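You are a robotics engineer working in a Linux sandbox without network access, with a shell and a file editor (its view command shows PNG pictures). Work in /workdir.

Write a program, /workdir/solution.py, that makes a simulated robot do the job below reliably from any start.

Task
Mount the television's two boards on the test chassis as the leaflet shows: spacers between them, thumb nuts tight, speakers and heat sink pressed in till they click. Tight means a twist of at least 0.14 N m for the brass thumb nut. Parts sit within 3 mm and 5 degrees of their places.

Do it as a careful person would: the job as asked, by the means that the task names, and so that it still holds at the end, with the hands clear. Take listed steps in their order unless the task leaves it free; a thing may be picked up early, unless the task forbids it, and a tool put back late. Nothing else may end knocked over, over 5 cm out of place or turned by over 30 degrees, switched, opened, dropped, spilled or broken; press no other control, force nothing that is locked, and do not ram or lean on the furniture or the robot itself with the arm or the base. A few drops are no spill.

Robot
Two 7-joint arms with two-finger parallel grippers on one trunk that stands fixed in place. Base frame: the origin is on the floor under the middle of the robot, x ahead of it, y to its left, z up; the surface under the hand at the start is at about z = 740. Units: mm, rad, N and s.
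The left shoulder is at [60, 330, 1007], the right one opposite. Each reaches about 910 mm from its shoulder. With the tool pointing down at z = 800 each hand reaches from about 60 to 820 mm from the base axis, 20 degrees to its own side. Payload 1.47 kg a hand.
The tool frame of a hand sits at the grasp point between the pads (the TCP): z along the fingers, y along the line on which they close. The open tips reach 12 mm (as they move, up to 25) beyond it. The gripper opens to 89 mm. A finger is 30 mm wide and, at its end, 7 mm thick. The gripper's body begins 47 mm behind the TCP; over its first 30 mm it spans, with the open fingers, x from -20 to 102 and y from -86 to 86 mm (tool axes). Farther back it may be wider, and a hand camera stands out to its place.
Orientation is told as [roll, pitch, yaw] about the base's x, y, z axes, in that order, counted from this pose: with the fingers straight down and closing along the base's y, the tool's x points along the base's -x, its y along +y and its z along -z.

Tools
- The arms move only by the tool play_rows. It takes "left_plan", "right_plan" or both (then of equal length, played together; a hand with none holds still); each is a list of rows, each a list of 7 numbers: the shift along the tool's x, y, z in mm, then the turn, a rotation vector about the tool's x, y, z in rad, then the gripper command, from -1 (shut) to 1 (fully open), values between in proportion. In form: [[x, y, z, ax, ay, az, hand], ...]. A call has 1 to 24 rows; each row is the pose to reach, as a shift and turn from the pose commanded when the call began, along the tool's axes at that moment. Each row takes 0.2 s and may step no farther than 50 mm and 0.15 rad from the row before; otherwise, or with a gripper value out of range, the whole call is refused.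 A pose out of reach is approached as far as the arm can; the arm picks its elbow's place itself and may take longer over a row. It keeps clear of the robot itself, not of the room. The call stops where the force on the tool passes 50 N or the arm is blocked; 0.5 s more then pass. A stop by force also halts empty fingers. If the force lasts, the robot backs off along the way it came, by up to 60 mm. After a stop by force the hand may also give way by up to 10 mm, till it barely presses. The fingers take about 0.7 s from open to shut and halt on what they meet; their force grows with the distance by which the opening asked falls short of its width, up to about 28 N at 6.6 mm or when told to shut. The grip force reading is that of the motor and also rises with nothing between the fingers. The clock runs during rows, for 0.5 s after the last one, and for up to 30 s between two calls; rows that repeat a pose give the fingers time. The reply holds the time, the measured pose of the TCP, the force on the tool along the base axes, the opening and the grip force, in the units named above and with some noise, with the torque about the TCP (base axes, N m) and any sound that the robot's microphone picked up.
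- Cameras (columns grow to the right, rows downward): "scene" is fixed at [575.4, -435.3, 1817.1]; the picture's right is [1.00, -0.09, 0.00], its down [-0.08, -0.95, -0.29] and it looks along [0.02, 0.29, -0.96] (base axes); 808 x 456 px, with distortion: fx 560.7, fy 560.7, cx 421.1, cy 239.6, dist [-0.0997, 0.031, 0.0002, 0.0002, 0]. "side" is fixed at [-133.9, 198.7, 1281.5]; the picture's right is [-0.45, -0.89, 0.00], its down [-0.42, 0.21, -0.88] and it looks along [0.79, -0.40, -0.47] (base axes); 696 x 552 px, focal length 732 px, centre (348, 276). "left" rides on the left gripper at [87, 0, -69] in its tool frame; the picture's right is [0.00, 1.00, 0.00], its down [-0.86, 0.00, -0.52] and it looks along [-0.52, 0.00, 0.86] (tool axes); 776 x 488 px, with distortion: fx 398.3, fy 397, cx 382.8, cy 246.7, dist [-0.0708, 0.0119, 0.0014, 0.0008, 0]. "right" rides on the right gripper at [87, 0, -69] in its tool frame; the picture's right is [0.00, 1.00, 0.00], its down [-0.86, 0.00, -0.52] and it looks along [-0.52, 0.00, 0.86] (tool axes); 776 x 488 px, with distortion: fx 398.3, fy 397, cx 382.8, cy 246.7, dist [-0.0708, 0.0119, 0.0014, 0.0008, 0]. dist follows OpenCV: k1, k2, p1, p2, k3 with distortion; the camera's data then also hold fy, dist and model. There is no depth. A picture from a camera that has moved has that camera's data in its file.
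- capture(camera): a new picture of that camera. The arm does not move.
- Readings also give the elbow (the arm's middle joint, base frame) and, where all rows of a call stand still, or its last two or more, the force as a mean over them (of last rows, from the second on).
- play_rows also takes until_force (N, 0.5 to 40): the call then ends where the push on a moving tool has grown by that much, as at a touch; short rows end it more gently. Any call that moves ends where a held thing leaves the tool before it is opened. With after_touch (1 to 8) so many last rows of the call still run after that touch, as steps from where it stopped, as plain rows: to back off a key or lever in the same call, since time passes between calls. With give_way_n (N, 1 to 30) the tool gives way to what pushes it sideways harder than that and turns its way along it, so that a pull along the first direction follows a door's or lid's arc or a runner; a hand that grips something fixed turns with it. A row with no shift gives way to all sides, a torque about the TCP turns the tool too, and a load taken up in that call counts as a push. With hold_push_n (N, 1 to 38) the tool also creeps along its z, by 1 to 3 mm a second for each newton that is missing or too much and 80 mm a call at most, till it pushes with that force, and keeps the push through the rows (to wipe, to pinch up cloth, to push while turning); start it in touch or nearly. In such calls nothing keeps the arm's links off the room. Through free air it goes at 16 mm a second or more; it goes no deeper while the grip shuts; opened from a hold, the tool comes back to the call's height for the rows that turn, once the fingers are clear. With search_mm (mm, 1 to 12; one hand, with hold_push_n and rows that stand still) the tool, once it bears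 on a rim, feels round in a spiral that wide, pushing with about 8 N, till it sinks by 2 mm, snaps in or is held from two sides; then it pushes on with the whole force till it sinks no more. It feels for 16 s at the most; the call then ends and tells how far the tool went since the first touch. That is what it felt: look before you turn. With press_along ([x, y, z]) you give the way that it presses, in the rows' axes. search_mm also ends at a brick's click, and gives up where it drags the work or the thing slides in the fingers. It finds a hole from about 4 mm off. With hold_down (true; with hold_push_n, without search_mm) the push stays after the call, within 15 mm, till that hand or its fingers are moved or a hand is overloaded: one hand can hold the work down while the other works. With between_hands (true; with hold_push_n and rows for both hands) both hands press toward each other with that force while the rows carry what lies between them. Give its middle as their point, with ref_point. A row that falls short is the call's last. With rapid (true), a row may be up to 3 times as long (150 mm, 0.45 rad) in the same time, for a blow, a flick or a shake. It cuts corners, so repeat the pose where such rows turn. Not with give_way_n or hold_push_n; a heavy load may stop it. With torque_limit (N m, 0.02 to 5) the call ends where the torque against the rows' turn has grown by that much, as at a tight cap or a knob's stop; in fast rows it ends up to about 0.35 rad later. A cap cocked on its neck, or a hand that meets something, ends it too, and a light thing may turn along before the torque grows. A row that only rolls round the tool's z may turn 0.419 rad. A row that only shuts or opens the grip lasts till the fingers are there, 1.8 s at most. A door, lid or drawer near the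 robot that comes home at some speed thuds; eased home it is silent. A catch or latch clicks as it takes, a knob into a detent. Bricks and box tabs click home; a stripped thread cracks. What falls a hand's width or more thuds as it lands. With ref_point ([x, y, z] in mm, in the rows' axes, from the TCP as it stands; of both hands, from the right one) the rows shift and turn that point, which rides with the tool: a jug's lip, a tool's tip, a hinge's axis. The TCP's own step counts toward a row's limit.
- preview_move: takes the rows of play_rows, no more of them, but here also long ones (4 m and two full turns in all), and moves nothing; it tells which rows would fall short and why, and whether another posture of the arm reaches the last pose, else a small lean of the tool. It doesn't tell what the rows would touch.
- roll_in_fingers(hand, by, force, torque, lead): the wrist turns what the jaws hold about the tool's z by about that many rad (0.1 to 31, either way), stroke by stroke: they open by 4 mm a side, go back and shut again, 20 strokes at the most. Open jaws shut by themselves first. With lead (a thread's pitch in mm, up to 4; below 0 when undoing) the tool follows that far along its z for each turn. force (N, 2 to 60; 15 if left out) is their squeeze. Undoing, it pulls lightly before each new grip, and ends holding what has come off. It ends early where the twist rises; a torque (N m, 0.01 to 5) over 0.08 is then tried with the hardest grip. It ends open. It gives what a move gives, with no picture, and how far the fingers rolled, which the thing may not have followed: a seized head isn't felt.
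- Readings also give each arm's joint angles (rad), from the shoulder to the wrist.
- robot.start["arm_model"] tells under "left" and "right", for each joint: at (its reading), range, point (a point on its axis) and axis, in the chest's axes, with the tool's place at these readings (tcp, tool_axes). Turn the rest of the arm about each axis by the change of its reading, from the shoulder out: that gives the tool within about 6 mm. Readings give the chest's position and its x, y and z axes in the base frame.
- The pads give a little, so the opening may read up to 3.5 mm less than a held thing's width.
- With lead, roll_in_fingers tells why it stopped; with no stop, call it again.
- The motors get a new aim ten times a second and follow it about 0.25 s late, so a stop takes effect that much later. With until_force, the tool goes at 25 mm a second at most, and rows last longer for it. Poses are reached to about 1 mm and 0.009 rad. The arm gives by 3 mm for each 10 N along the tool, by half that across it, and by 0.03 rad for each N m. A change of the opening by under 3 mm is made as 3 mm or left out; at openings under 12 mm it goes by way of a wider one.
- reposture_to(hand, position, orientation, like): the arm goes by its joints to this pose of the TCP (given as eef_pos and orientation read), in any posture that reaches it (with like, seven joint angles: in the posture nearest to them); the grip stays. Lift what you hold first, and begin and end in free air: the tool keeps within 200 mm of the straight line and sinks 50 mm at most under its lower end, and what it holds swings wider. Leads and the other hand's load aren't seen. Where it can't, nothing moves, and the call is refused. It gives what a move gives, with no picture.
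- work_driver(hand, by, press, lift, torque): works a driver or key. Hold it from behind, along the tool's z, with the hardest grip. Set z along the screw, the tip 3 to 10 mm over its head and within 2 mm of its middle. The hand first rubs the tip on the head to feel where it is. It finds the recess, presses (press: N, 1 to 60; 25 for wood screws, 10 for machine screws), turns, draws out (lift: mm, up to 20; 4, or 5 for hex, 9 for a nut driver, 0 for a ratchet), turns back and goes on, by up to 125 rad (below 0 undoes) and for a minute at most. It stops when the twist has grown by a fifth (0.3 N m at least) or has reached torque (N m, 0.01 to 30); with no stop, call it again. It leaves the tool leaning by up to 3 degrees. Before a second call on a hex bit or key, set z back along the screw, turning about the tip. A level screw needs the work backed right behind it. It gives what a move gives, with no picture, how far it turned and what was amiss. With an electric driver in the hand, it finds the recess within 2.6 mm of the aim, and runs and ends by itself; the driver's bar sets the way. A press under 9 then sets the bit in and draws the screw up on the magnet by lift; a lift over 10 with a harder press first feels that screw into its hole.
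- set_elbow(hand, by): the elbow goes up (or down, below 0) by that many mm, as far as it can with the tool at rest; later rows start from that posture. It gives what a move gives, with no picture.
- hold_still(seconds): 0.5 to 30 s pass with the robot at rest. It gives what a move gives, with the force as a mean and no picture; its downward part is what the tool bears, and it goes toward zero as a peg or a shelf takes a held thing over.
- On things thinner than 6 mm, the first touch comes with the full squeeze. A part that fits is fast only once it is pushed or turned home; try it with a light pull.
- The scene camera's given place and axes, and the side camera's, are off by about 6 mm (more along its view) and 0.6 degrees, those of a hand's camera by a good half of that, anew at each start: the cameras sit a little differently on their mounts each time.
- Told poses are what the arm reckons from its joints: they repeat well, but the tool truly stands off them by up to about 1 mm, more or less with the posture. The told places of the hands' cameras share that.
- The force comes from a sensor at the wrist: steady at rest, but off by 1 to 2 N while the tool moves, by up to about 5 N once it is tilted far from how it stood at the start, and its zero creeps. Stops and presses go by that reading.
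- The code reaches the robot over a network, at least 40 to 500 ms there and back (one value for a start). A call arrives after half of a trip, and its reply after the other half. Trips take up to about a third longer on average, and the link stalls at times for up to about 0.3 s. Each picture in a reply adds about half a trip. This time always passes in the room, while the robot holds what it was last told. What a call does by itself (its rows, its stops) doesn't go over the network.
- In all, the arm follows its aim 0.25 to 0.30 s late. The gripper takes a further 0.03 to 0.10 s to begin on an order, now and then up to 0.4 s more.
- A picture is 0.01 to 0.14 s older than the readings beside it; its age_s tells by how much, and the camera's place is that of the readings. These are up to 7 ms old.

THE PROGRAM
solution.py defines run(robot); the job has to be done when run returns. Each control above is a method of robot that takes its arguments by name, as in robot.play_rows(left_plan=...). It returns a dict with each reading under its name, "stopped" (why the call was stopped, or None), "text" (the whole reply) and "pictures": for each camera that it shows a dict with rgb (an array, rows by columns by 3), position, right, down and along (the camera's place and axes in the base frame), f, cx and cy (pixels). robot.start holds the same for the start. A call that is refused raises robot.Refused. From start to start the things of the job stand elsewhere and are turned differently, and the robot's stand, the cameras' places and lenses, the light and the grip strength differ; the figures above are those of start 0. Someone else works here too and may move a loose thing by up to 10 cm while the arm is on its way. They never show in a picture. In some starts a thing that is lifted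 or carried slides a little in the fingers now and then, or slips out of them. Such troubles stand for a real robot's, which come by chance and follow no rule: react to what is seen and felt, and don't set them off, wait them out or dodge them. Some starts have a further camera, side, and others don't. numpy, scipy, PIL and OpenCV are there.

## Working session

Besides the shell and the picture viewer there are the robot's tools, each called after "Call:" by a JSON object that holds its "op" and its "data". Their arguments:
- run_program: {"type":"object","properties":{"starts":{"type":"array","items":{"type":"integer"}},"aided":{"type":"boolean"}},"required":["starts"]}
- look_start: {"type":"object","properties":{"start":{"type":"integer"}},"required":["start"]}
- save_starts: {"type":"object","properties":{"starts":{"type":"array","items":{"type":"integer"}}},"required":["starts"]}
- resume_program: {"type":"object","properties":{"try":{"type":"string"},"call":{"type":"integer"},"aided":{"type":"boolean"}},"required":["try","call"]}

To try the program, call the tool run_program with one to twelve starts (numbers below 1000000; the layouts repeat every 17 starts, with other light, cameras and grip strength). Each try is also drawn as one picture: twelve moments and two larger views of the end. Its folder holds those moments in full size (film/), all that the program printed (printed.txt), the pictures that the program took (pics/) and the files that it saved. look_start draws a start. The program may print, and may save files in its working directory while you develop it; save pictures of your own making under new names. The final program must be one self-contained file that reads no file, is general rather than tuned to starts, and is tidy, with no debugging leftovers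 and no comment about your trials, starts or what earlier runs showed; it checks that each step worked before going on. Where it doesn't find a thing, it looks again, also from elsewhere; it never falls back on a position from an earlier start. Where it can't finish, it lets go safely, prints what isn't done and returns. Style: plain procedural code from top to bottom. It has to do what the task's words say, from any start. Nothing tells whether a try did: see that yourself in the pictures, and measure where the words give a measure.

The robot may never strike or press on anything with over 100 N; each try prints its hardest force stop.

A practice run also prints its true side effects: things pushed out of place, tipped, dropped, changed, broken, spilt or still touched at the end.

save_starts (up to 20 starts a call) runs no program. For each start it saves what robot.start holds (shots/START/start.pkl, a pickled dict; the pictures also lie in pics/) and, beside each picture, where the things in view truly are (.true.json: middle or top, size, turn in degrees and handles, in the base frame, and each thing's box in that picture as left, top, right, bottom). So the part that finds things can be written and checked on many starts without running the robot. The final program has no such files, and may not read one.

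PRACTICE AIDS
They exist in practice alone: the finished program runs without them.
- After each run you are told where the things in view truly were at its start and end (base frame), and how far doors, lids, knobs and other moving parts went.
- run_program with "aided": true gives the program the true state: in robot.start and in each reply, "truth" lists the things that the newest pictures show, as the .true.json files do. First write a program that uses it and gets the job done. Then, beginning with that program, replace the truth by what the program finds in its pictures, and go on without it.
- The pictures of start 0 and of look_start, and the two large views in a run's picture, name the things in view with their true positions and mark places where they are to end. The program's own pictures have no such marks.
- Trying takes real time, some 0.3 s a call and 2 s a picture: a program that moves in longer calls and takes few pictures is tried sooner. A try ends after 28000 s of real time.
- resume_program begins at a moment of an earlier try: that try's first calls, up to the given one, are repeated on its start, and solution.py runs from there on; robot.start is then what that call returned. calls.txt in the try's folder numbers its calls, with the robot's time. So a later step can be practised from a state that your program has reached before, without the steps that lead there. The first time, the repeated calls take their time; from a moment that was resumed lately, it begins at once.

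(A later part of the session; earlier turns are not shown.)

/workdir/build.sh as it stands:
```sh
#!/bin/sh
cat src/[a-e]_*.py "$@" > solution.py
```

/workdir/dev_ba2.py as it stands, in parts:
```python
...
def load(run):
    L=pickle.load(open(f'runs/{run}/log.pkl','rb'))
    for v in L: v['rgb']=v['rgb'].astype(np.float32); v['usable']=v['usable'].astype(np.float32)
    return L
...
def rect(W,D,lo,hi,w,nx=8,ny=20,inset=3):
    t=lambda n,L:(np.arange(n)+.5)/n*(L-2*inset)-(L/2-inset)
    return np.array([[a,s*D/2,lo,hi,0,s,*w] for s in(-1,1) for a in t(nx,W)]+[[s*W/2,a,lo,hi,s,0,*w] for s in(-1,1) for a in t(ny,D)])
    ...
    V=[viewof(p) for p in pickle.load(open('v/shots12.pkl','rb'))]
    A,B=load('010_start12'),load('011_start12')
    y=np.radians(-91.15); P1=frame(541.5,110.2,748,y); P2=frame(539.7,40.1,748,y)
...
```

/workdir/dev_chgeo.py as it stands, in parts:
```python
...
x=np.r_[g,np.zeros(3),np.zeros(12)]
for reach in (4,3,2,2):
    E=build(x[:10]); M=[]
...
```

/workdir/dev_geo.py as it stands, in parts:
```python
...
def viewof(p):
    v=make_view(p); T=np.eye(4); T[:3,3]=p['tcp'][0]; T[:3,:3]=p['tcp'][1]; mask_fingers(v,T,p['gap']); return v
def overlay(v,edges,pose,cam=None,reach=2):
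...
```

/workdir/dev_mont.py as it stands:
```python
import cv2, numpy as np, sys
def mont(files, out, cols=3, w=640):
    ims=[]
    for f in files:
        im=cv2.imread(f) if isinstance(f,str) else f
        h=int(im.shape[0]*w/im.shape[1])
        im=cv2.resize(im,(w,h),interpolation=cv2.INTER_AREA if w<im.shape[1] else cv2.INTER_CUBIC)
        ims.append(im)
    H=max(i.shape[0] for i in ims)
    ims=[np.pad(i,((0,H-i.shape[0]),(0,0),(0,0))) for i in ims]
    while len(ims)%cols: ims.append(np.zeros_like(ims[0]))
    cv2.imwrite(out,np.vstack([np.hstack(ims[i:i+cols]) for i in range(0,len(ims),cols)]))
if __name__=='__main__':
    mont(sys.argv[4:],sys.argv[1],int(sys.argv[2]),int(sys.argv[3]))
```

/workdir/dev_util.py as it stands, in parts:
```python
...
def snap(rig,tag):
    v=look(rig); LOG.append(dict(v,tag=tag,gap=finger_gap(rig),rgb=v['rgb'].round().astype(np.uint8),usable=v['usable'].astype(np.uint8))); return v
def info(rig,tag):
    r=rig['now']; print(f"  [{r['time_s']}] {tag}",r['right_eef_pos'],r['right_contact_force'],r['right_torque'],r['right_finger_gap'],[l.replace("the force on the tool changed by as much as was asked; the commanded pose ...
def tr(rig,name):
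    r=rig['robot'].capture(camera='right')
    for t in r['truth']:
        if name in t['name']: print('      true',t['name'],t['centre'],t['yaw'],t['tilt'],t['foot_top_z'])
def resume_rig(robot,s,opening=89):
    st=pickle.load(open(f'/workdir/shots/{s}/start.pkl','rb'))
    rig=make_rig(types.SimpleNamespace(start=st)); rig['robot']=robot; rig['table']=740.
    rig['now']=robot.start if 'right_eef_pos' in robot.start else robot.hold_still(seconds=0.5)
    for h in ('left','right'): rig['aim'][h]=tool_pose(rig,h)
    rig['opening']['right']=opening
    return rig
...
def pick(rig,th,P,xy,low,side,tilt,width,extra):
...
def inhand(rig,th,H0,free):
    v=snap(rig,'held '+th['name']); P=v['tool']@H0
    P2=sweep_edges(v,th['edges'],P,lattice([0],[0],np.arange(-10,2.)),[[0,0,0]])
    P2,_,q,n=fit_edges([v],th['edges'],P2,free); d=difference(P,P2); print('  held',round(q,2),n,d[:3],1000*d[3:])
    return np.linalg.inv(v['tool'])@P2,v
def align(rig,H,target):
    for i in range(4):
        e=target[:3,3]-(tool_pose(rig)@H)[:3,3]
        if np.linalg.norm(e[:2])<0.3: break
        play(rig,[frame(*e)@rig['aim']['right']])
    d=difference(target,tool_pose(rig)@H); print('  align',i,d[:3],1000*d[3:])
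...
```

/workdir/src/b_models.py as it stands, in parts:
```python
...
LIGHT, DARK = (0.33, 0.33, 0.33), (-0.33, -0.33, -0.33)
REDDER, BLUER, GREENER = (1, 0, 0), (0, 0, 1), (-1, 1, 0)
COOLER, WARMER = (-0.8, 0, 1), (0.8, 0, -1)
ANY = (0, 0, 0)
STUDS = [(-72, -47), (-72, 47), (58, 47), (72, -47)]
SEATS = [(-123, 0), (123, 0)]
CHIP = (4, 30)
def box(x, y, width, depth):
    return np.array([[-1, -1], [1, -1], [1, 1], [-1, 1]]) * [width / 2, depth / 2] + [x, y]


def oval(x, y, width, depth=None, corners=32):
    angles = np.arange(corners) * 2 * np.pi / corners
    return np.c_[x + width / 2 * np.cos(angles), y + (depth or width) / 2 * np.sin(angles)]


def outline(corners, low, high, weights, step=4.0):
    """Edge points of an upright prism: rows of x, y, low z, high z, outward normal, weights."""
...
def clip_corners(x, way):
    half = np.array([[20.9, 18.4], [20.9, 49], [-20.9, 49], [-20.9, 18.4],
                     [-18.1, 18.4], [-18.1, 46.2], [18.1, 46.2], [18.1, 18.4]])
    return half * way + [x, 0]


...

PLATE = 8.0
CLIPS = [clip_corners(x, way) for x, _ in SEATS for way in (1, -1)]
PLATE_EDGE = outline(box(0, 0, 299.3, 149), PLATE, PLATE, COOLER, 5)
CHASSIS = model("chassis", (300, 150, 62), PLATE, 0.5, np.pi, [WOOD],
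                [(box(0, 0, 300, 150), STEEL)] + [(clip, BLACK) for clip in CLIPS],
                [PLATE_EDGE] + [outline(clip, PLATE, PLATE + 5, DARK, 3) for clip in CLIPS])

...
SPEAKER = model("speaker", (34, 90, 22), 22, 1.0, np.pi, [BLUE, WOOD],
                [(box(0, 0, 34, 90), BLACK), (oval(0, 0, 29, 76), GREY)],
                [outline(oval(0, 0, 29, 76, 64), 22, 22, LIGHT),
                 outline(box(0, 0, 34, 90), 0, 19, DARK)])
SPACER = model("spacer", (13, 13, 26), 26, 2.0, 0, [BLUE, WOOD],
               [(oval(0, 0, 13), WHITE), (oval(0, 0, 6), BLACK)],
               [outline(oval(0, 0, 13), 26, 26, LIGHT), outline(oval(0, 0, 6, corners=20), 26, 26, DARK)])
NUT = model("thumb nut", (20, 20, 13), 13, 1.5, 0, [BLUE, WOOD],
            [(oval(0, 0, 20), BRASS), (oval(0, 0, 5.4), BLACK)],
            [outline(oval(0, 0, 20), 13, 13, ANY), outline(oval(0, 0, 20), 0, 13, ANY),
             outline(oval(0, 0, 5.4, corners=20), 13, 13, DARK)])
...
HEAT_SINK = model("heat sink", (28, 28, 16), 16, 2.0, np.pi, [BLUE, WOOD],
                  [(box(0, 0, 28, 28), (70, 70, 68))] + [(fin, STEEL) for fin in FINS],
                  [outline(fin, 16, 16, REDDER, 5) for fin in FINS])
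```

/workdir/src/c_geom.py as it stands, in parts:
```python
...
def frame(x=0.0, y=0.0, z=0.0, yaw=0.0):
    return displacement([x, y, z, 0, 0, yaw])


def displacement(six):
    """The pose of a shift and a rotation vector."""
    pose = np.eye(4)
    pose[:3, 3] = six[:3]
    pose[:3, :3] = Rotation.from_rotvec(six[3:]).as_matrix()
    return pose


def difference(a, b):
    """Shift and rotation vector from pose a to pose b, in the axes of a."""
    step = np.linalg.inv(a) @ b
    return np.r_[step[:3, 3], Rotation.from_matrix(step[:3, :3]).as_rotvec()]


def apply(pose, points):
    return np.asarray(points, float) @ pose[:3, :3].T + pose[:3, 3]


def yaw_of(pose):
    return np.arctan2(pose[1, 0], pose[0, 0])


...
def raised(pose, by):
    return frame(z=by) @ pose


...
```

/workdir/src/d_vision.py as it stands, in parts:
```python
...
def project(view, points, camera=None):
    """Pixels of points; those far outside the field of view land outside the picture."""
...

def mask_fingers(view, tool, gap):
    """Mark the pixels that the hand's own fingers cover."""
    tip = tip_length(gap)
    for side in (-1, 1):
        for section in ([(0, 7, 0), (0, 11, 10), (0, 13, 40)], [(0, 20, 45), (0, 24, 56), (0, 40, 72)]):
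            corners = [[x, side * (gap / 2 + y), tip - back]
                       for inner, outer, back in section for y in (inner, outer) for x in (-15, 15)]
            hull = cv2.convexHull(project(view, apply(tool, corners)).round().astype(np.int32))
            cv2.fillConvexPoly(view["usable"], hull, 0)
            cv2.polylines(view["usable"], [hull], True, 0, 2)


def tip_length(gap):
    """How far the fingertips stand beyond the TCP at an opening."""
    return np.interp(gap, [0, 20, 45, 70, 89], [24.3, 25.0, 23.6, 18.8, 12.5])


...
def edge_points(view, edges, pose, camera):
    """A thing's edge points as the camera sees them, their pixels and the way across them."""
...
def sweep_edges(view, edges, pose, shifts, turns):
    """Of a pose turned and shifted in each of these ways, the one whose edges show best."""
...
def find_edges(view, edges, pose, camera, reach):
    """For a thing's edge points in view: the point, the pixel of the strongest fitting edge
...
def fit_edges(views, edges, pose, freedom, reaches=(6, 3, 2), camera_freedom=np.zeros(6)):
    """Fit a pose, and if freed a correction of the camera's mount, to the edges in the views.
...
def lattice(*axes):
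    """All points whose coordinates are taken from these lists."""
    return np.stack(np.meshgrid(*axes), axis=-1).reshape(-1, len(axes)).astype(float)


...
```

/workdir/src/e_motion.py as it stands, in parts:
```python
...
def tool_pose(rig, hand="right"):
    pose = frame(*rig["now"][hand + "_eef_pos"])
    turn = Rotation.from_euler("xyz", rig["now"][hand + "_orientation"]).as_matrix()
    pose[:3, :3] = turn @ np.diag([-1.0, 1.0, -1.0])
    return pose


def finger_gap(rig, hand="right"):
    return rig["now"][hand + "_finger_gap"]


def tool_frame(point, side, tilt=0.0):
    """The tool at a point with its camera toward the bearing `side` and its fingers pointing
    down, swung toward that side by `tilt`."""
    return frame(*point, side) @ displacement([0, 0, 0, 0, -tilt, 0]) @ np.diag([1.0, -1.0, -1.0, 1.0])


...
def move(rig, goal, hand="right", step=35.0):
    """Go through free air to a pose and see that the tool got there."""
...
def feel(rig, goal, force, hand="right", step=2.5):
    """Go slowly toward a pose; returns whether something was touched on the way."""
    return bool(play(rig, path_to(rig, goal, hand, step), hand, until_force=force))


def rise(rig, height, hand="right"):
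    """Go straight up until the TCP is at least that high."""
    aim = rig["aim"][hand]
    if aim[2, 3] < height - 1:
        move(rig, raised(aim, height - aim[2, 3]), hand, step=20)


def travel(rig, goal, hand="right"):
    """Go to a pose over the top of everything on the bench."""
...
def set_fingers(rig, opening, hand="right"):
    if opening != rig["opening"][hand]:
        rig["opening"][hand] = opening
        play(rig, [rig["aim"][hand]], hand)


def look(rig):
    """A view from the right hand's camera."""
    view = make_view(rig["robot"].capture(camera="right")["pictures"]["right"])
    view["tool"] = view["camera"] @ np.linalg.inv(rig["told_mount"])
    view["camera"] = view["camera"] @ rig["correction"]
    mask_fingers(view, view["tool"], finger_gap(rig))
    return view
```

View /workdir/v/a.png

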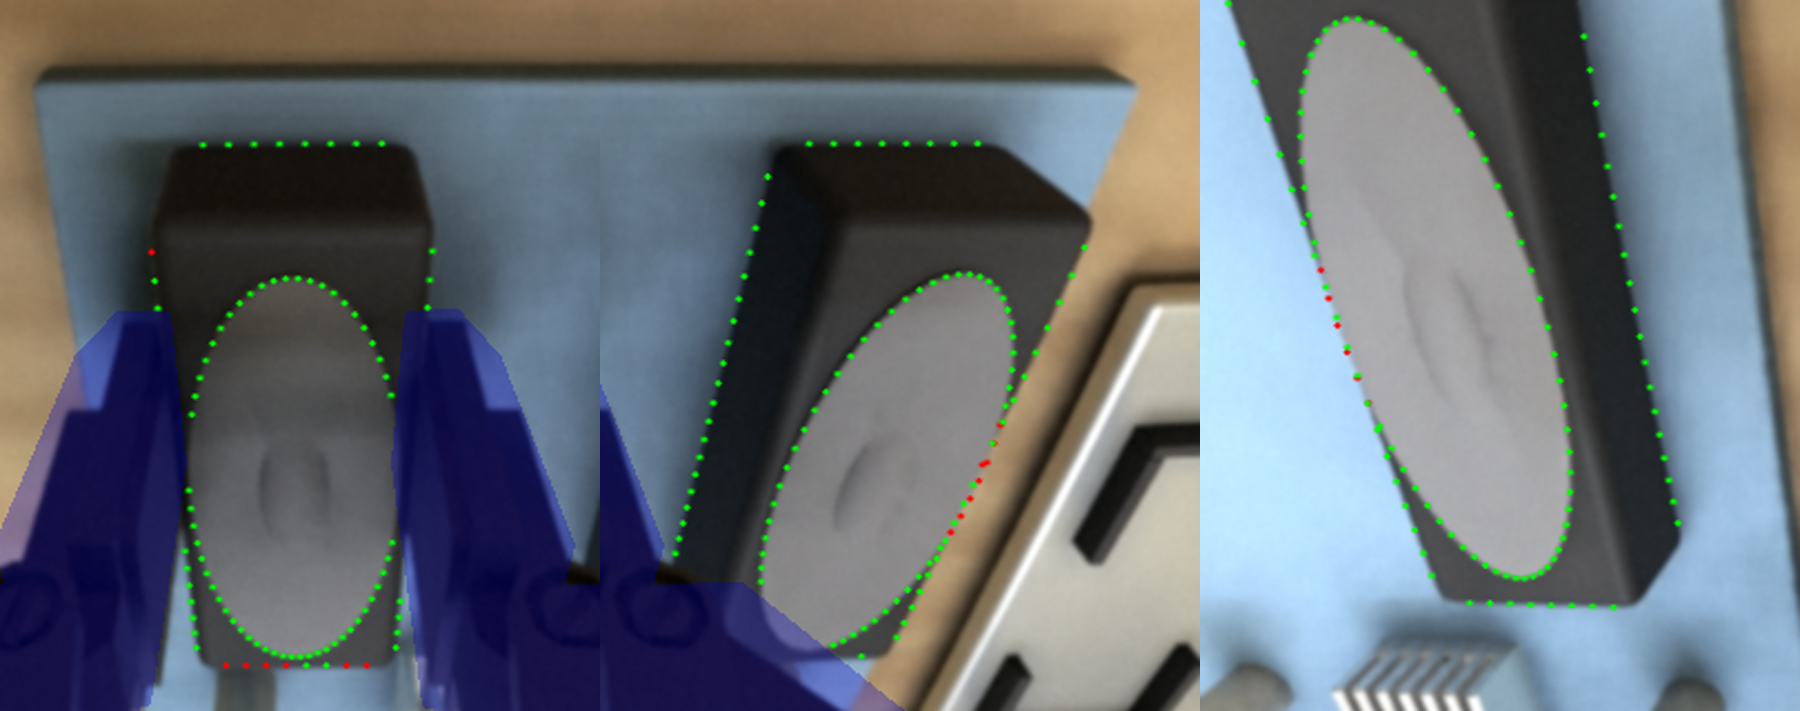

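```bash
cd /workdir && cat > dev_ba3.py <<'EOF'
from dev_ba2 import *
A,B=load('010_start12'),load('011_start12')
views={('A',i):A[i] for i in (0,1,2,3,4,5,6,8,9,12,13,17,18,20,21,23,24,30,31,35,36)}
views.update({('B',i):B[i] for i in (0,1,2,3,4,6,7)})
def poly(sp,b,lo,hi,w,step):
    rows=[]
    for i in range(len(sp)):
        a,c=sp[i],sp[(i+1)%len(sp)]; L=np.linalg.norm(b[i]-b[(i+1)%len(b)]); n=max(1,int(L/step))
        if L<4: continue
        nr=np.array([c[1]-a[1],a[0]-c[0]])/np.linalg.norm(c-a)
        rows+=[[*(a+(c-a)*(j+.5)/n),lo,hi,*nr,*w] for j in range(n)]
    return np.array(rows)
G=dict(pz=8,W=299.3,D=149,c0=8,c1=13,sx=123,ox=20.9,oy=49,ix=18.1,iy=46.2,a=29.2,b=75.8,h=22.3,sd=13,nd=20,rd=14,bW=170,bD=120)
names=list(G)
def parts(g):
    g=dict(zip(names,g)); ox,oy,ix,iy=g['ox'],g['oy'],g['ix'],g['iy']; e=18.4
    half=np.array([[ox,e],[ox,oy],[-ox,oy],[-ox,e],[-ix,e],[-ix,iy],[ix,iy],[ix,e]])
    clips=[poly(half*w+[x,0],CLIPS[0],g['c0'],g['c1'],DARK,5) for x in(-g['sx'],g['sx']) for w in (1,-1)]
    plate=rect(g['W'],g['D'],g['pz'],g['pz'],COOLER,30,15,5)
    rings=[outline(oval(x,y,g['rd'],corners=16),2,2,BLUER,40) for x,y in STUDS]
    return dict(ch=np.vstack([plate]+clips),chL=np.vstack([plate]+clips[2:]),pl=plate,sp=outline(oval(0,0,g['a'],g['b'],40),g['h'],g['h'],LIGHT,40),
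      spacer=outline(oval(0,0,g['sd'],corners=20),26,26,LIGHT,40),nut=outline(oval(0,0,g['nd'],corners=20),13,13,ANY,40),sink=HEAT_SINK['edges'],
      o=np.vstack(rings+[rect(g['bW'],g['bD'],2,2,WARMER,12,8)]),g=np.vstack(rings+[rect(g['bW'],g['bD'],2,2,GREENER,12,8)]))
y=np.radians(-91.15)
objs=dict(C=frame(481.5,-162.8,740,np.radians(-89.45)),s1=frame(541.5,110.2,748,y),s2=frame(539.7,40.1,748,y),p1=frame(460,123,748),p2=frame(458,31,748),p3=frame(410,124,748),p4=frame(408,32,748),n1=frame(409,78,748),n2=frame(356,79,748),hs=frame(459,77,748,y),O=frame(362.3,-495,760,np.radians(-90.7)),Gr=frame(507.7,-497,760,np.radians(-90.7)))
obs=[]
for k in views:
    r,i=k
    if r=='A' and i<=9 or k in(('B',0),('B',1)): obs.append((k,'C','ch'))
    elif r=='B': obs.append((k,'C','pl'))
    if r=='A' and i<=6 or k in(('B',0),('B',1)): obs.append((k,'s1','sp'))
    if r=='A' and i<=9 or r=='B' and i<=4: obs.append((k,'s2','sp'))
    for j in range(4):
        if r=='B' or i<=18+3*j: obs.append((k,f'p{j+1}','spacer'))
    obs+=[(k,'n1','nut'),(k,'n2','nut'),(k,'hs','sink')]
    if r=='B' or i<=13: obs.append((k,'O','o'))
    if r=='B' or i<=31: obs.append((k,'Gr','g'))
vk=list(views); ok=list(objs); n=len(G)
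def unpack(x):
    return parts(x[:n]),displacement(x[n:n+6]*[1,1,1,.001,.001,.001]),{o:objs[o]@frame(*x[n+6+3*j:n+8+3*j],0,x[n+8+3*j]*.001) for j,o in enumerate(ok)},x[n+6+3*len(ok):].reshape(-1,3)
x=np.r_[list(G.values()),np.zeros(6+3*len(ok)+3*len(vk))]
for reach in (4,2,2):
    E,corr,P,off=unpack(x); M=[]
    for k,o,e in obs:
        v=views[k]; cam=frame(*off[vk.index(k)])@v['camera']@corr
        allp=edge_points(v,E[e],P[o],cam)[0]; p,px,ac,f=find_edges(v,E[e],P[o],cam,reach)
        if len(p)<10 or f.mean()<.7: continue
        idx=np.array([np.argmin(np.linalg.norm(allp-q,axis=1)) for q in p]); M.append((k,o,e,idx[f],px[f],ac[f],np.isclose(allp[idx[f],2],E[e][idx[f],2])))
    def res(x):
        E,corr,P,off=unpack(x); r=[]
        for k,o,e,idx,px,ac,low in M:
            v=views[k]; cam=frame(*off[vk.index(k)])@v['camera']@corr; R=E[e][idx]
            r.append(np.sum((project(v,apply(P[o],np.c_[R[:,:2],np.where(low,R[:,2],R[:,3])]),cam)-px)*ac,1))
        return np.r_[np.concatenate(r),off.ravel()*2,x[n+6:n+6+3*len(ok)]*.01]
    r=least_squares(res,x,loss='cauchy',f_scale=.4,max_nfev=8); x=r.x
    print(len(M),{k:round(float(a),2) for k,a in zip(names,x)},'corr',x[n:n+6],np.median(np.abs(r.fun)).round(3))
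E,corr,P,off=unpack(x)
for o in ok: print(o,P[o][:3,3],np.degrees(yaw_of(P[o])).round(2))
for k,o in zip(vk,off): print(k,views[k]['tag'],o)
EOF
time python3 dev_ba3.py
```

```text
116 {'pz': 7.59, 'W': 298.54, 'D': 149.03, 'c0': 8.43, 'c1': 13.43, 'sx': 123.6, 'ox': 20.61, 'oy': 49.02, 'ix': 18.1, 'iy': 46.21, 'a': 29.16, 'b': 75.53, 'h': 22.83, 'sd': 13.31, 'nd': 19.99, 'rd': 14.1, 'bW': 170.22, 'bD': 120.27} corr [-0.169  0.234  0.5    0.092 -0.299  1.233] 0.275
106 {'pz': 7.87, 'W': 299.17, 'D': 148.73, 'c0': 8.69, 'c1': 14.24, 'sx': 124.44, 'ox': 20.48, 'oy': 48.77, 'ix': 18.14, 'iy': 46.34, 'a': 29.21, 'b': 75.56, 'h': 23.14, 'sd': 13.35, 'nd': 20.07, 'rd': 14.14, 'bW': 170.19, 'bD': 120.26} corr [ 0.002  0.842  0.207  2.343 -1.071  2.101] 0.197
109 {'pz': 7.9, 'W': 298.75, 'D': 148.64, 'c0': 8.76, 'c1': 14.28, 'sx': 124.15, 'ox': 20.32, 'oy': 48.68, 'ix': 18.23, 'iy': 46.21, 'a': 29.24, 'b': 75.59, 'h': 23.24, 'sd': 13.36, 'nd': 20.07, 'rd': 14.14, 'bW': 170.14, 'bD': 120.21} corr [-0.059  0.903 -0.082  3.279 -1.672  1.902] 0.188
C [ 480.927 -162.646  740.   ] -89.47
s1 [541.189 110.481 748.   ] -91.2
s2 [539.786  40.544 748.   ] -91.19
p1 [459.286 123.241 748.   ] 0.0
p2 [457.496  31.138 748.   ] 0.0
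p3 [409.201 124.32  748.   ] 0.0
p4 [407.394  32.122 748.   ] 0.0
n1 [408.484  78.234 748.   ] -0.0
n2 [355.428  79.274 748.   ] -0.0
hs [458.552  77.181 748.   ] -91.16
O [ 362.423 -494.942  760.   ] -90.66
Gr [ 508.413 -496.708  760.   ] -90.69
('A', 0) cal [2.105 0.256 2.899]
('A', 1) cal [-0.025  0.049  0.316]
('A', 2) cal [ 0.153 -3.377  5.67 ]
('A', 3) cal [ 0.89  -0.47  -1.264]
('A', 4) cal [ 0. -0.  0.]
('A', 5) hover speaker [0.077 0.26  0.159]
('A', 6) shut speaker [-0.008 -0.088  0.18 ]
('A', 8) hover speaker [ 0.043 -0.029  0.191]
('A', 9) shut speaker [-0.034  0.024 -0.205]
('A', 12) hover supply board [ 0.119 -0.124 -1.288]
('A', 13) shut supply board [ 0.083  0.258 -1.57 ]
('A', 17) hover spacer [-0.302 -0.001  0.234]
('A', 18) shut spacer [-0.175  0.081 -0.225]
('A', 20) hover spacer [ 0.117 -0.14  -0.022]
('A', 21) shut spacer [ 0.233 -0.006 -0.117]
('A', 23) hover spacer [-0.397  0.619  0.061]
('A', 24) shut spacer [-0.047  0.319  0.028]
('A', 30) hover signal board [ 0.63   0.034 -0.773]
('A', 31) shut signal board [-0.033 -0.334 -1.013]
('A', 35) hover thumb nut [-0.068  0.349 -0.052]
('A', 36) shut thumb nut [ 0.072  0.603 -0.157]
('B', 0) hover speaker [-0.277  0.091  0.162]
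('B', 1) shut speaker [0.116 0.635 0.427]
('B', 2) held speaker [-0.018 -0.179 -0.25 ]
('B', 3) done [ 0.051 -0.082 -0.048]
('B', 4) hover speaker [ 0.005 -0.202  0.277]
('B', 6) held speaker [ 0.101 -0.019 -0.321]
('B', 7) done [-0.277 -0.219 -0.54 ]
real	0m37.006s
user	0m39.483s
sys	0m0.625s
```

```bash
cd /workdir && python3 - <<'EOF'
s=open('dev_ba3.py').read()
s=s.replace("views={('A',i)","corr0=pickle.load(open('runs/010_start12/state.pkl','rb'))[1]\nfor v in A[:5]: v['camera']=v['camera']@corr0\nviews={('A',i)")
s=s.replace("for reach in (4,2,2)","for reach in (4,3,2,2)").replace("max_nfev=8","max_nfev=12")
open('dev_ba3.py','w').write(s)
EOF
time python3 dev_ba3.py
```

```text
132 {'pz': 8.24, 'W': 298.08, 'D': 148.3, 'c0': 9.08, 'c1': 13.5, 'sx': 122.46, 'ox': 20.83, 'oy': 48.89, 'ix': 17.98, 'iy': 45.99, 'a': 29.17, 'b': 75.43, 'h': 23.3, 'sd': 13.32, 'nd': 19.96, 'rd': 14.08, 'bW': 170.17, 'bD': 120.29} corr [-0.062  0.691  0.38   2.328 -1.089  1.986] 0.194
134 {'pz': 8.63, 'W': 297.94, 'D': 147.94, 'c0': 9.57, 'c1': 14.63, 'sx': 122.0, 'ox': 20.56, 'oy': 48.68, 'ix': 18.02, 'iy': 45.97, 'a': 29.17, 'b': 75.4, 'h': 23.31, 'sd': 13.34, 'nd': 19.96, 'rd': 14.15, 'bW': 170.18, 'bD': 120.29} corr [ 0.156  1.156  0.621  2.86  -1.384  2.418] 0.186
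134 {'pz': 8.69, 'W': 297.91, 'D': 147.91, 'c0': 9.49, 'c1': 14.87, 'sx': 121.98, 'ox': 20.5, 'oy': 48.59, 'ix': 18.06, 'iy': 46.06, 'a': 29.17, 'b': 75.4, 'h': 23.3, 'sd': 13.34, 'nd': 19.97, 'rd': 14.15, 'bW': 170.19, 'bD': 120.29} corr [ 0.186  1.259  0.634  3.001 -1.406  2.446] 0.181
133 {'pz': 8.68, 'W': 297.91, 'D': 147.91, 'c0': 9.47, 'c1': 14.88, 'sx': 121.97, 'ox': 20.5, 'oy': 48.59, 'ix': 18.06, 'iy': 46.07, 'a': 29.17, 'b': 75.41, 'h': 23.29, 'sd': 13.34, 'nd': 20.04, 'rd': 14.15, 'bW': 170.18, 'bD': 120.27} corr [ 0.182  1.262  0.645  2.997 -1.41   2.435] 0.177
C [ 480.971 -162.538  740.   ] -89.47
s1 [540.678 110.07  748.   ] -91.3
s2 [539.258  40.278 748.   ] -91.21
p1 [458.996 122.827 748.   ] 0.01
p2 [457.151  30.956 748.   ] 0.01
p3 [409.023 123.909 748.   ] -0.01
p4 [407.145  31.942 748.   ] 0.0
n1 [408.247  77.921 748.   ] -0.0
n2 [355.458  78.914 748.   ] 6.77
hs [458.182  76.844 748.   ] -91.17
O [ 361.873 -495.157  760.   ] -90.7
Gr [ 507.881 -497.043  760.   ] -90.72
('A', 0) cal [-0.076  0.03  -0.209]
('A', 1) cal [-0.142  0.172 -0.042]
('A', 2) cal [-0.06   0.236  0.776]
('A', 3) cal [-0.    -0.123 -0.239]
('A', 4) cal [-0.25   0.011 -0.099]
('A', 5) hover speaker [0.047 0.104 0.182]
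('A', 6) shut speaker [-0.043 -0.25   0.472]
('A', 8) hover speaker [-0.082 -0.025  0.172]
('A', 9) shut speaker [-0.14  -0.005  0.032]
('A', 12) hover supply board [ 0.074 -0.073 -0.581]
('A', 13) shut supply board [ 0.025  0.319 -0.873]
('A', 17) hover spacer [-0.127 -0.145  0.268]
('A', 18) shut spacer [-0.03  -0.095 -0.076]
('A', 20) hover spacer [ 0.237 -0.065  0.023]
('A', 21) shut spacer [0.336 0.041 0.066]
('A', 23) hover spacer [-0.124  0.481  0.08 ]
('A', 24) shut spacer [0.186 0.156 0.142]
('A', 30) hover signal board [ 0.372 -0.721 -0.   ]
('A', 31) shut signal board [-0.297 -1.074 -0.241]
('A', 35) hover thumb nut [ 0.133  0.301 -0.116]
('A', 36) shut thumb nut [ 0.272  0.516 -0.11 ]
('B', 0) hover speaker [-0.328 -0.057  0.223]
('B', 1) shut speaker [0.034 0.489 0.669]
('B', 2) held speaker [ 0.098  0.014 -0.003]
('B', 3) done [0.234 0.12  0.079]
('B', 4) hover speaker [-0.087 -0.213  0.347]
('B', 6) held speaker [ 0.375 -0.189 -0.102]
('B', 7) done [-0.003 -0.254 -0.232]
real	1m59.623s
user	2m8.131s
sys	0m0.604s
```

```bash
cd /workdir && python3 - <<'EOF'
s=open('src/b_models.py').read()
s=s.replace("SEATS = [(-123, 0), (123, 0)]","SEATS = [(-122, 0), (122, 0)]")
s=s.replace("""    half = np.array([[20.9, 18.4], [20.9, 49], [-20.9, 49], [-20.9, 18.4],
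                     [-18.1, 18.4], [-18.1, 46.2], [18.1, 46.2], [18.1, 18.4]])""","""    half = np.array([[20.5, 18.4], [20.5, 48.6], [-20.5, 48.6], [-20.5, 18.4],
                     [-18, 18.4], [-18, 46], [18, 46], [18, 18.4]])""")
s=s.replace("PLATE = 8.0","PLATE = 9.0").replace("outline(box(0, 0, 299.3, 149), PLATE, PLATE, COOLER, 5)","outline(box(0, 0, 298, 148), 8.7, 8.7, COOLER, 5)")
s=s.replace("outline(clip, PLATE, PLATE + 5, DARK, 3)","outline(clip, 9.4, 14.9, DARK, 3)")
s=s.replace("""[outline(oval(0, 0, 29, 76, 64), 22, 22, LIGHT),
                 outline(box(0, 0, 34, 90), 0, 19, DARK)])""","""[outline(oval(0, 0, 29.2, 75.4, 64), 23.2, 23.2, LIGHT),
                 outline(box(0, 0, 33.3, 89.2), 1.8, 20.5, DARK)])""")
s=s.replace("outline(oval(0, 0, 13), 26, 26, LIGHT)","outline(oval(0, 0, 13.3), 26, 26, LIGHT)")
s=s.replace("outline(oval(0, 0, 20), 0, 13, ANY)","outline(oval(0, 0, 20), 3, 13, ANY)")
open('src/b_models.py','w').write(s)
s=open('src/d_vision.py').read()
a=s.index('def mask_fingers'); b=s.index('def tip_length')
s=s[:a]+'''def hide(view, points):
    """Mark the pixels behind the hull of these points as not usable."""
    hull = cv2.convexHull(project(view, points).round().astype(np.int32))
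    cv2.fillConvexPoly(view["usable"], hull, 0)
    cv2.polylines(view["usable"], [hull], True, 0, 2)


def hide_fingers(view, gap):
    tip = tip_length(gap)
    for side in (-1, 1):
        for section in ([(0, 7, 0), (0, 11, 10), (0, 13, 40)], [(0, 20, 45), (0, 24, 56), (0, 40, 72)]):
            hide(view, apply(view["tool"], [[x, side * (gap / 2 + y), tip - back] for inner, outer, back in section
                                            for y in (inner, outer) for x in (-15, 15)]))


def hide_thing(view, thing, pose):
    hide(view, apply(pose, lattice([-0.5, 0.5], [-0.5, 0.5], [0, 1]) * thing["size"]))


'''+s[b:]
open('src/d_vision.py','w').write(s)
s=open('src/e_motion.py').read()
s=s.replace('mask_fingers(view, view["tool"], finger_gap(rig))','hide_fingers(view, finger_gap(rig))')
open('src/e_motion.py','w').write(s)
s=open('dev_geo.py').read()
s=s.replace("mask_fingers(v,T,p['gap'])","v['tool']=T; hide_fingers(v,p['gap'])")
open('dev_geo.py','w').write(s)
EOF
cat > dev_t1.py <<'EOF'
from dev_ba2 import *
A,B=load('010_start12'),load('011_start12')
C,corr0,_=pickle.load(open('runs/010_start12/state.pkl','rb'))
C,corr,q,n=fit_edges(A[:5],CHASSIS['edges'],C,[10,10,0,0,0,.1],(14,8,4,2,2),[4,4,6,.01,.01,.01]); d=difference(np.eye(4),corr); print('cal',d[:3],1000*d[3:],q,n,C[:3,3])
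print(difference(corr0,corr)*[1,1,1,1e3,1e3,1e3])
pickle.dump((C,corr),open('v/cal12.pkl','wb'))
for v in A[5:]+B: v['camera']=v['camera']@np.linalg.inv(corr0)@corr
for i in (1,2,5,6):
    v=B[i]; P=v['tool']@frame(0,0,33)@np.diag([1,-1,-1,1.])@frame(yaw=-np.pi/2)
    P=sweep_edges(v,SPEAKER['edges'],P,lattice(np.arange(-2,3),np.arange(-3,4),np.arange(-10,3.)),[[0,0,0]])
    P,_,q,n=fit_edges([v],SPEAKER['edges'],P,[1,2,2,.05,.01,.03]); print(v['tag'],P[:3,3],(np.linalg.inv(v['tool'])@P)[:3,3],q,n,Rotation.from_matrix(P[:3,:3]).as_euler('xyz')*[1e3,1e3,57.3])
    if i in(2,6):
        hide_thing(v,SPEAKER,P)
        C2,_,q,n=fit_edges([v],CHASSIS['edges'],C,[2,2,1,.002,.002,.005]); print('   chassis',difference(C,C2)*[1,1,1,1e3,1e3,1e3],q,n,(np.linalg.inv(C2)@P)[:3,3])
EOF
python3 dev_t1.py
```

```text
cal [ 0.981 -0.662 -7.043] [ 2.013  0.822 -0.586] 0.9836325237592397 1863 [ 480.998 -162.72   740.   ]
[ 0.012  1.18   0.697  2.519  0.008 -0.427]
shut speaker [540.357 109.297 747.168] [-2.807  0.966 33.208] 0.9777777777777777 88 [ -6.183  -2.207 -91.366]
held speaker [480.928 -39.938 770.191] [-2.697  0.864 35.72 ] 1.0 90 [  0.418   3.226 -89.293]
   chassis [-0.032 -0.169 -0.873 -4.599 -0.517 -0.004] 0.9814814814814815 106 [-122.726    1.485   31.135]
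shut speaker [538.849  39.686 747.407] [-1.53   0.938 32.464] 0.9775280898876404 87 [ -6.144  -0.591 -91.053]
held speaker [ 483.039 -285.5    772.715] [-1.578  0.908 32.503] 1.0 89 [-15.597  -4.461 -89.395]
   chassis [-0.35  -1.114 -0.467 -5.433  1.845  0.895] 0.9523809523809523 100 [123.086   1.334  33.417]
```

```bash
cd /workdir && sed -i 's/29.2, 75.4, 64), 23.2, 23.2/29.2, 75.5, 64), 22.9, 22.9/' src/b_models.py && cat > dev_p.py <<'EOF'
def run_(robot):
    rig=resume_rig(robot,12)
    C,corr=pickle.load(open('/workdir/v/cal12.pkl','rb')); rig['correction']=corr
    for k,(P,seat) in enumerate(zip([frame(541,110,748,-1.59),frame(540,40,748,-1.59)],SEATS)):
        H=pick(rig,SPEAKER,P,(0,0),8,np.pi/2,0,34,14)
        tg=C@frame(*seat,PLATE)
        travel(rig,raised(tg,20)@np.linalg.inv(H)); H,v=inhand(rig,SPEAKER,H,[1,2,2,.05,.01,.03])
        hide_thing(v,SPEAKER,v['tool']@H)
        C2,_,q,n=fit_edges([v],CHASSIS['edges'],C,[2,2,1,.002,.002,.005]); print('chassis',difference(C,C2),q,n)
        tg=C2@frame(*seat,PLATE)
        move(rig,raised(tg,9)@np.linalg.inv(H),step=10); align(rig,H,raised(tg,9))
        t=feel(rig,raised(rig['aim']['right'],-12),4,step=1.2); info(rig,'touch'); print(difference(tg,tool_pose(rig)@H)); tr(rig,'speaker')
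        if k==0:
            for f in (8,12,16,20):
                feel(rig,raised(rig['aim']['right'],-10),f,step=.6); info(rig,f'push {f}'); print('     foot',(tool_pose(rig)@H)[2,3])
            tr(rig,'speaker')
            set_fingers(rig,46); rise(rig,865); tr(rig,'speaker')
        else:
            set_fingers(rig,46); top=tool_frame(apply(tg,[0,0,22+24.3+10]),yaw_of(C)+np.pi/2); move(rig,top,step=10); set_fingers(rig,8); tr(rig,'speaker')
            feel(rig,raised(top,-20),4,step=1.2); info(rig,'top')
            for f in (8,12,16,20,24,30):
                feel(rig,raised(rig['aim']['right'],-14),f,step=.7); info(rig,f'push {f}')
            rise(rig,865); tr(rig,'speaker')
        snap(rig,'done')
EOF
./build.sh dev_util.py dev_p.py
```

```text
(no output)
```

Call:
{"op": "resume_program", "data": {"try": "010_start12", "call": 10, "aided": true}}

```text
start 12: the program ran to its end; ended at 110 s after 65 calls; force stops 0; side effects: none; picture: runs/012_start12/film.png
truly, at the start (base frame, mm): steel test chassis middle [482.0, -163.0, 771.0], turned -90.0 degrees; orange television supply board middle [362.0, -495.0, 771.0], turned -91.0 degrees; green television signal board middle [508.0, -497.0, 770.0], turned -91.0 degrees; white nylon spacer middle [460.0, 123.0, 761.0], turned -91.0 degrees; white nylon spacer middle [458.0, 31.0, 761.0], turned -91.0 degrees; white nylon spacer middle [410.0, 124.0, 761.0], turned -91.0 degrees; white nylon spacer middle [408.0, 32.0, 761.0], turned -91.0 degrees; brass thumb nut middle [409.0, 78.0, 754.0], turned -91.0 degrees; brass thumb nut middle [357.0, 125.0, 754.0], turned -91.0 degrees; brass thumb nut middle [356.0, 79.0, 754.0], turned -91.0 degrees; brass thumb nut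 middle [374.0, 15.0, 754.0], turned -70.0 degrees; finned heat sink middle [459.0, 77.0, 756.0], turned -91.0 degrees; black oblong speaker middle [542.0, 110.0, 759.0], turned -91.0 degrees; black oblong speaker middle [540.0, 40.0, 759.0], turned -91.0 degrees; pegged parts board middle [459.0, 77.0, 748.0], turned -91.0 degrees; white spinner cap middle [595.0, -264.0, 1378.0], turned -90.0 degrees
truly, at the end (base frame, mm): steel test chassis middle [482.0, -163.0, 771.0], turned -90.0 degrees; orange television supply board middle [362.0, -495.0, 771.0], turned -91.0 degrees; green television signal board middle [508.0, -497.0, 770.0], turned -91.0 degrees; white nylon spacer middle [460.0, 123.0, 761.0], turned -91.0 degrees; white nylon spacer middle [458.0, 31.0, 761.0], turned -91.0 degrees; white nylon spacer middle [410.0, 124.0, 761.0], turned -91.0 degrees; white nylon spacer middle [408.0, 32.0, 761.0], turned -91.0 degrees; brass thumb nut middle [409.0, 78.0, 754.0], turned -91.0 degrees; brass thumb nut middle [357.0, 125.0, 754.0], turned -91.0 degrees; brass thumb nut middle [356.0, 79.0, 754.0], turned -91.0 degrees; brass thumb nut middle [374.0, 15.0, 754.0], turned -70.0 degrees; finned heat sink middle [459.0, 77.0, 756.0], turned -91.0 degrees; black oblong speaker middle [481.0, -40.0, 763.0], turned -90.0 degrees; black oblong speaker middle [483.0, -285.0, 760.0], turned -89.0 degrees; ribbed board rest middle [435.0, -496.0, 750.0], turned -91.0 degrees; television leaflet middle [737.0, -287.0, 873.0], turned -87.0 degrees
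019424482
  [52.6] push 16 [482.0, -38.9, 787.7] [-0.6, -0.6, 1.4] [0.04, -0.08, 0.0] 34.0 ['stopped in row 15 (right hand): TOUCH'] []
     foot 754.7796555144972
  [56.4] push 20 [481.8, -38.8, 787.5] [0.4, -0.2, 0.4] [0.05, -0.06, 0.0] 34.0 ['stopped in row 16 (right hand): TOUCH'] []
     foot 754.5796411161492
      true black oblong speaker [481.0, -39.0, 766.0] -90.0 0 [755.0, 777.0]
      true black oblong speaker [540.0, 40.0, 759.0] -91.0 0 [748.0, 770.0]
      true black oblong speaker [481.0, -40.0, 763.0] -90.0 11 [749.0, 777.0]
      true black oblong speaker [540.0, 40.0, 759.0] -91.0 0 [748.0, 770.0]
speaker 1.0 [-0.29 -0.75  0.    0.    0.    0.  ]
  [67.9] shut [538.6, 39.7, 779.8] [0.3, -0.1, -0.1] [0.03, 0.01, 0.01] 34.0 [] []
  shut 0.9545454545454546 [ 0.74 -0.15  0.    0.    0.    0.  ]
  held 0.99 88 [ 0.01 -0.18 -0.21] [-1.55 -1.67  0.43]
chassis [-0.28 -1.2  -0.47 -0.01  0.    0.  ] 0.94 94
  align 3 [ 0.48  0.02 -0.05] [-7.23 -5.3  -2.55]
  [83.2] touch [482.2, -284.0, 782.8] [-0.3, -0.3, 0.8] [0.0, 0.0, 0.0] 34.0 ['stopped in row 8 (right hand): TOUCH'] []
[ 0.57 -0.09  2.55 -0.01 -0.01 -0.  ]
      true black oblong speaker [481.0, -40.0, 763.0] -90.0 11 [749.0, 777.0]
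      true black oblong speaker [483.0, -284.0, 761.0] -90.0 1 [750.0, 773.0]
      true black oblong speaker [481.0, -40.0, 763.0] -90.0 11 [749.0, 777.0]
      true black oblong speaker [483.0, -284.0, 761.0] -90.0 0 [750.0, 772.0]
  [89.9] top [482.1, -284.6, 796.6] [0.0, 0.0, 0.9] [-0.01, 0.02, 0.01] 8.0 ['stopped in row 9 (right hand): TOUCH'] []
  [91.7] push 8 [482.1, -284.7, 796.6] [-0.3, -0.3, 1.2] [0.0, 0.02, 0.01] 8.0 ['stopped in row 5 (right hand): TOUCH'] []
  [94.1] push 12 [482.0, -284.8, 796.6] [-0.1, -0.3, 0.8] [0.01, 0.01, 0.01] 8.0 ['stopped in row 9 (right hand): TOUCH'] []
  [96.7] push 16 [482.5, -284.7, 796.5] [-0.8, -0.4, 1.9] [0.0, 0.02, 0.0] 8.0 ['stopped in row 10 (right hand): TOUCH'] []
  [99.9] push 20 [482.6, -284.6, 795.8] [0.2, -0.2, 0.3] [0.01, 0.0, 0.01] 8.0 ['heard: snap', 'stopped in row 13 (right hand): TOUCH'] ['heard']
  [103.3] push 24 [482.2, -284.2, 795.6] [-0.6, -0.2, 1.4] [0.0, 0.05, 0.0] 8.0 ['stopped in row 14 (right hand): TOUCH'] []
  [107.3] push 30 [482.9, -284.5, 795.6] [-0.7, -0.7, 2.0] [-0.02, -0.03, -0.01] 8.5 ['stopped in row 16 (right hand): TOUCH'] []
      true black oblong speaker [481.0, -40.0, 763.0] -90.0 11 [749.0, 777.0]
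      true black oblong speaker [483.0, -285.0, 760.0] -89.0 0 [749.0, 771.0]
```

```bash
cd /workdir && cut -c1-230 runs/012_start12/printed.txt
```

```text
speaker 1.0 [-0.06 -0.12  0.    0.    0.    0.  ]
  [28.3] shut [541.7, 109.7, 780.6] [0.1, -0.1, -0.1] [0.0, 0.0, 0.01] 34.0 [] []
  shut 0.9777777777777777 [ 0.88 -0.22  0.    0.    0.   -0.  ]
  held 1.0 90 [-0.11 -0.3  -0.3 ] [-2.37  3.65  0.78]
chassis [-0.01 -0.47 -0.82 -0.    0.   -0.  ] 0.9907407407407407 107
  align 3 [-0.05  0.45  0.1 ] [ 1.59 -2.4   2.95]
  [43.2] touch [482.4, -39.6, 787.9] [-0.1, -0.2, 0.5] [0.01, -0.04, 0.0] 34.0 ['stopped in row 5 (right hand): TOUCH'] []
[ 0.06  0.91  6.81  0.   -0.    0.  ]
      true black oblong speaker [482.0, -40.0, 766.0] -89.0 0 [755.0, 777.0]
      true black oblong speaker [540.0, 40.0, 759.0] -91.0 0 [748.0, 770.0]
  [45.9] push 8 [482.4, -39.6, 787.9] [-0.6, -0.3, 0.9] [0.02, -0.06, 0.01] 34.0 ['stopped in row 8 (right hand): TOUCH'] []
     foot 754.9796555144972
  [48.9] push 12 [482.5, -39.8, 787.6] [-0.4, -0.2, 0.5] [-0.03, -0.02, -0.01] 34.0 ['stopped in row 12 (right hand): TOUCH'] []
     foot 754.6665019424482
  [52.6] push 16 [482.0, -38.9, 787.7] [-0.6, -0.6, 1.4] [0.04, -0.08, 0.0] 34.0 ['stopped in row 15 (right hand): TOUCH'] []
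     foot 754.7796555144972
  [56.4] push 20 [481.8, -38.8, 787.5] [0.4, -0.2, 0.4] [0.05, -0.06, 0.0] 34.0 ['stopped in row 16 (right hand): TOUCH'] []
     foot 754.5796411161492
      true black oblong speaker [481.0, -39.0, 766.0] -90.0 0 [755.0, 777.0]
      true black oblong speaker [540.0, 40.0, 759.0] -91.0 0 [748.0, 770.0]
      true black oblong speaker [481.0, -40.0, 763.0] -90.0 11 [749.0, 777.0]
      true black oblong speaker [540.0, 40.0, 759.0] -91.0 0 [748.0, 770.0]
speaker 1.0 [-0.29 -0.75  0.    0.    0.    0.  ]
  [67.9] shut [538.6, 39.7, 779.8] [0.3, -0.1, -0.1] [0.03, 0.01, 0.01] 34.0 [] []
  shut 0.9545454545454546 [ 0.74 -0.15  0.    0.    0.    0.  ]
  held 0.99 88 [ 0.01 -0.18 -0.21] [-1.55 -1.67  0.43]
chassis [-0.28 -1.2  -0.47 -0.01  0.    0.  ] 0.94 94
  align 3 [ 0.48  0.02 -0.05] [-7.23 -5.3  -2.55]
  [83.2] touch [482.2, -284.0, 782.8] [-0.3, -0.3, 0.8] [0.0, 0.0, 0.0] 34.0 ['stopped in row 8 (right hand): TOUCH'] []
[ 0.57 -0.09  2.55 -0.01 -0.01 -0.  ]
      true black oblong speaker [481.0, -40.0, 763.0] -90.0 11 [749.0, 777.0]
      true black oblong speaker [483.0, -284.0, 761.0] -90.0 1 [750.0, 773.0]
      true black oblong speaker [481.0, -40.0, 763.0] -90.0 11 [749.0, 777.0]
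      true black oblong speaker [483.0, -284.0, 761.0] -90.0 0 [750.0, 772.0]
  [89.9] top [482.1, -284.6, 796.6] [0.0, 0.0, 0.9] [-0.01, 0.02, 0.01] 8.0 ['stopped in row 9 (right hand): TOUCH'] []
  [91.7] push 8 [482.1, -284.7, 796.6] [-0.3, -0.3, 1.2] [0.0, 0.02, 0.01] 8.0 ['stopped in row 5 (right hand): TOUCH'] []
  [94.1] push 12 [482.0, -284.8, 796.6] [-0.1, -0.3, 0.8] [0.01, 0.01, 0.01] 8.0 ['stopped in row 9 (right hand): TOUCH'] []
  [96.7] push 16 [482.5, -284.7, 796.5] [-0.8, -0.4, 1.9] [0.0, 0.02, 0.0] 8.0 ['stopped in row 10 (right hand): TOUCH'] []
  [99.9] push 20 [482.6, -284.6, 795.8] [0.2, -0.2, 0.3] [0.01, 0.0, 0.01] 8.0 ['heard: snap', 'stopped in row 13 (right hand): TOUCH'] ['heard']
  [103.3] push 24 [482.2, -284.2, 795.6] [-0.6, -0.2, 1.4] [0.0, 0.05, 0.0] 8.0 ['stopped in row 14 (right hand): TOUCH'] []
  [107.3] push 30 [482.9, -284.5, 795.6] [-0.7, -0.7, 2.0] [-0.02, -0.03, -0.01] 8.5 ['stopped in row 16 (right hand): TOUCH'] []
      true black oblong speaker [481.0, -40.0, 763.0] -90.0 11 [749.0, 777.0]
      true black oblong speaker [483.0, -285.0, 760.0] -89.0 0 [749.0, 771.0]
```

```bash
cd /workdir
cat > dev_t1.py <<'EOF'
from dev_ba2 import *
from dev_mont import mont
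B=load('012_start12')
C,corr=pickle.load(open('v/cal12.pkl','rb'))
ims=[]
for i in (2,6):
    v=B[i]; P=v['tool']@frame(0,0,33)@np.diag([1,-1,-1,1.])@frame(yaw=-np.pi/2)
    P=sweep_edges(v,SPEAKER['edges'],P,lattice(np.arange(-2,3),np.arange(-3,4),np.arange(-10,3.)),[[0,0,0]])
    P,_,q,n=fit_edges([v],SPEAKER['edges'],P,[1,2,2,.05,.01,.03]); print(v['tag'],P[:3,3],(np.linalg.inv(v['tool'])@P)[:3,3],q,n,Rotation.from_matrix(P[:3,:3]).as_euler('xyz')*[1e3,1e3,57.3])
    u=dict(v,usable=v['usable'].copy()); hide_thing(u,SPEAKER,P)
    C2,_,q,n=fit_edges([u],CHASSIS['edges'],C,[2,2,1,.002,.002,.005]); print('   chassis',difference(C,C2)*[1,1,1,1e3,1e3,1e3],q,n,(np.linalg.inv(C2)@P)[:3,3])
    C3,_,q,n=fit_edges([u],CHASSIS['edges'][len(PLATE_EDGE):],C2,[2,2,0,0,0,0]); print('   clips only',difference(C2,C3)*[1,1,1,1e3,1e3,1e3],q,n)
    ims.append(overlay(u,CHASSIS['edges'],C2)[60:330,250:520])
v=B[7]; u=dict(v,usable=v['usable'].copy()); P=C@frame(122,0,9)
P,_,q,n=fit_edges([v],SPEAKER['edges'][:64],P,[2,2,0,0,0,.03]); hide_thing(u,SPEAKER,P)
C2,_,q,n=fit_edges([u],CHASSIS['edges'],C,[2,2,1,.002,.002,.005]); print('seated',(np.linalg.inv(C2)@P)[:3,3],q,n)
ims.append(overlay(u,CHASSIS['edges'],C2)[60:330,250:520])
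mont(ims,'v/a.png',3,650)
EOF
python3 dev_t1.py
```

```text
held speaker [479.918 -40.465 768.945] [-2.49   0.855 32.915] 1.0 90 [  3.851  -1.081 -89.193]
   chassis [ 0.031 -0.447 -0.793 -4.385 -0.371 -0.247] 0.9907407407407407 107 [-122.279    0.73    29.787]
   clips only [ 0.108  0.132  0.     0.     0.    -0.   ] 0.972972972972973 36
held speaker [ 482.924 -285.106  769.117] [-0.559  0.953 32.042] 0.9887640449438202 88 [ -6.799 -12.826 -89.36 ]
   chassis [-0.271 -1.17  -0.409 -4.604  2.322  0.592] 0.94 94 [122.603   1.361  29.818]
   clips only [ 0.208  0.089  0.     0.     0.    -0.   ] 0.8888888888888888 32
seated [122.184   0.078   9.509] 0.926829268292683 152
```

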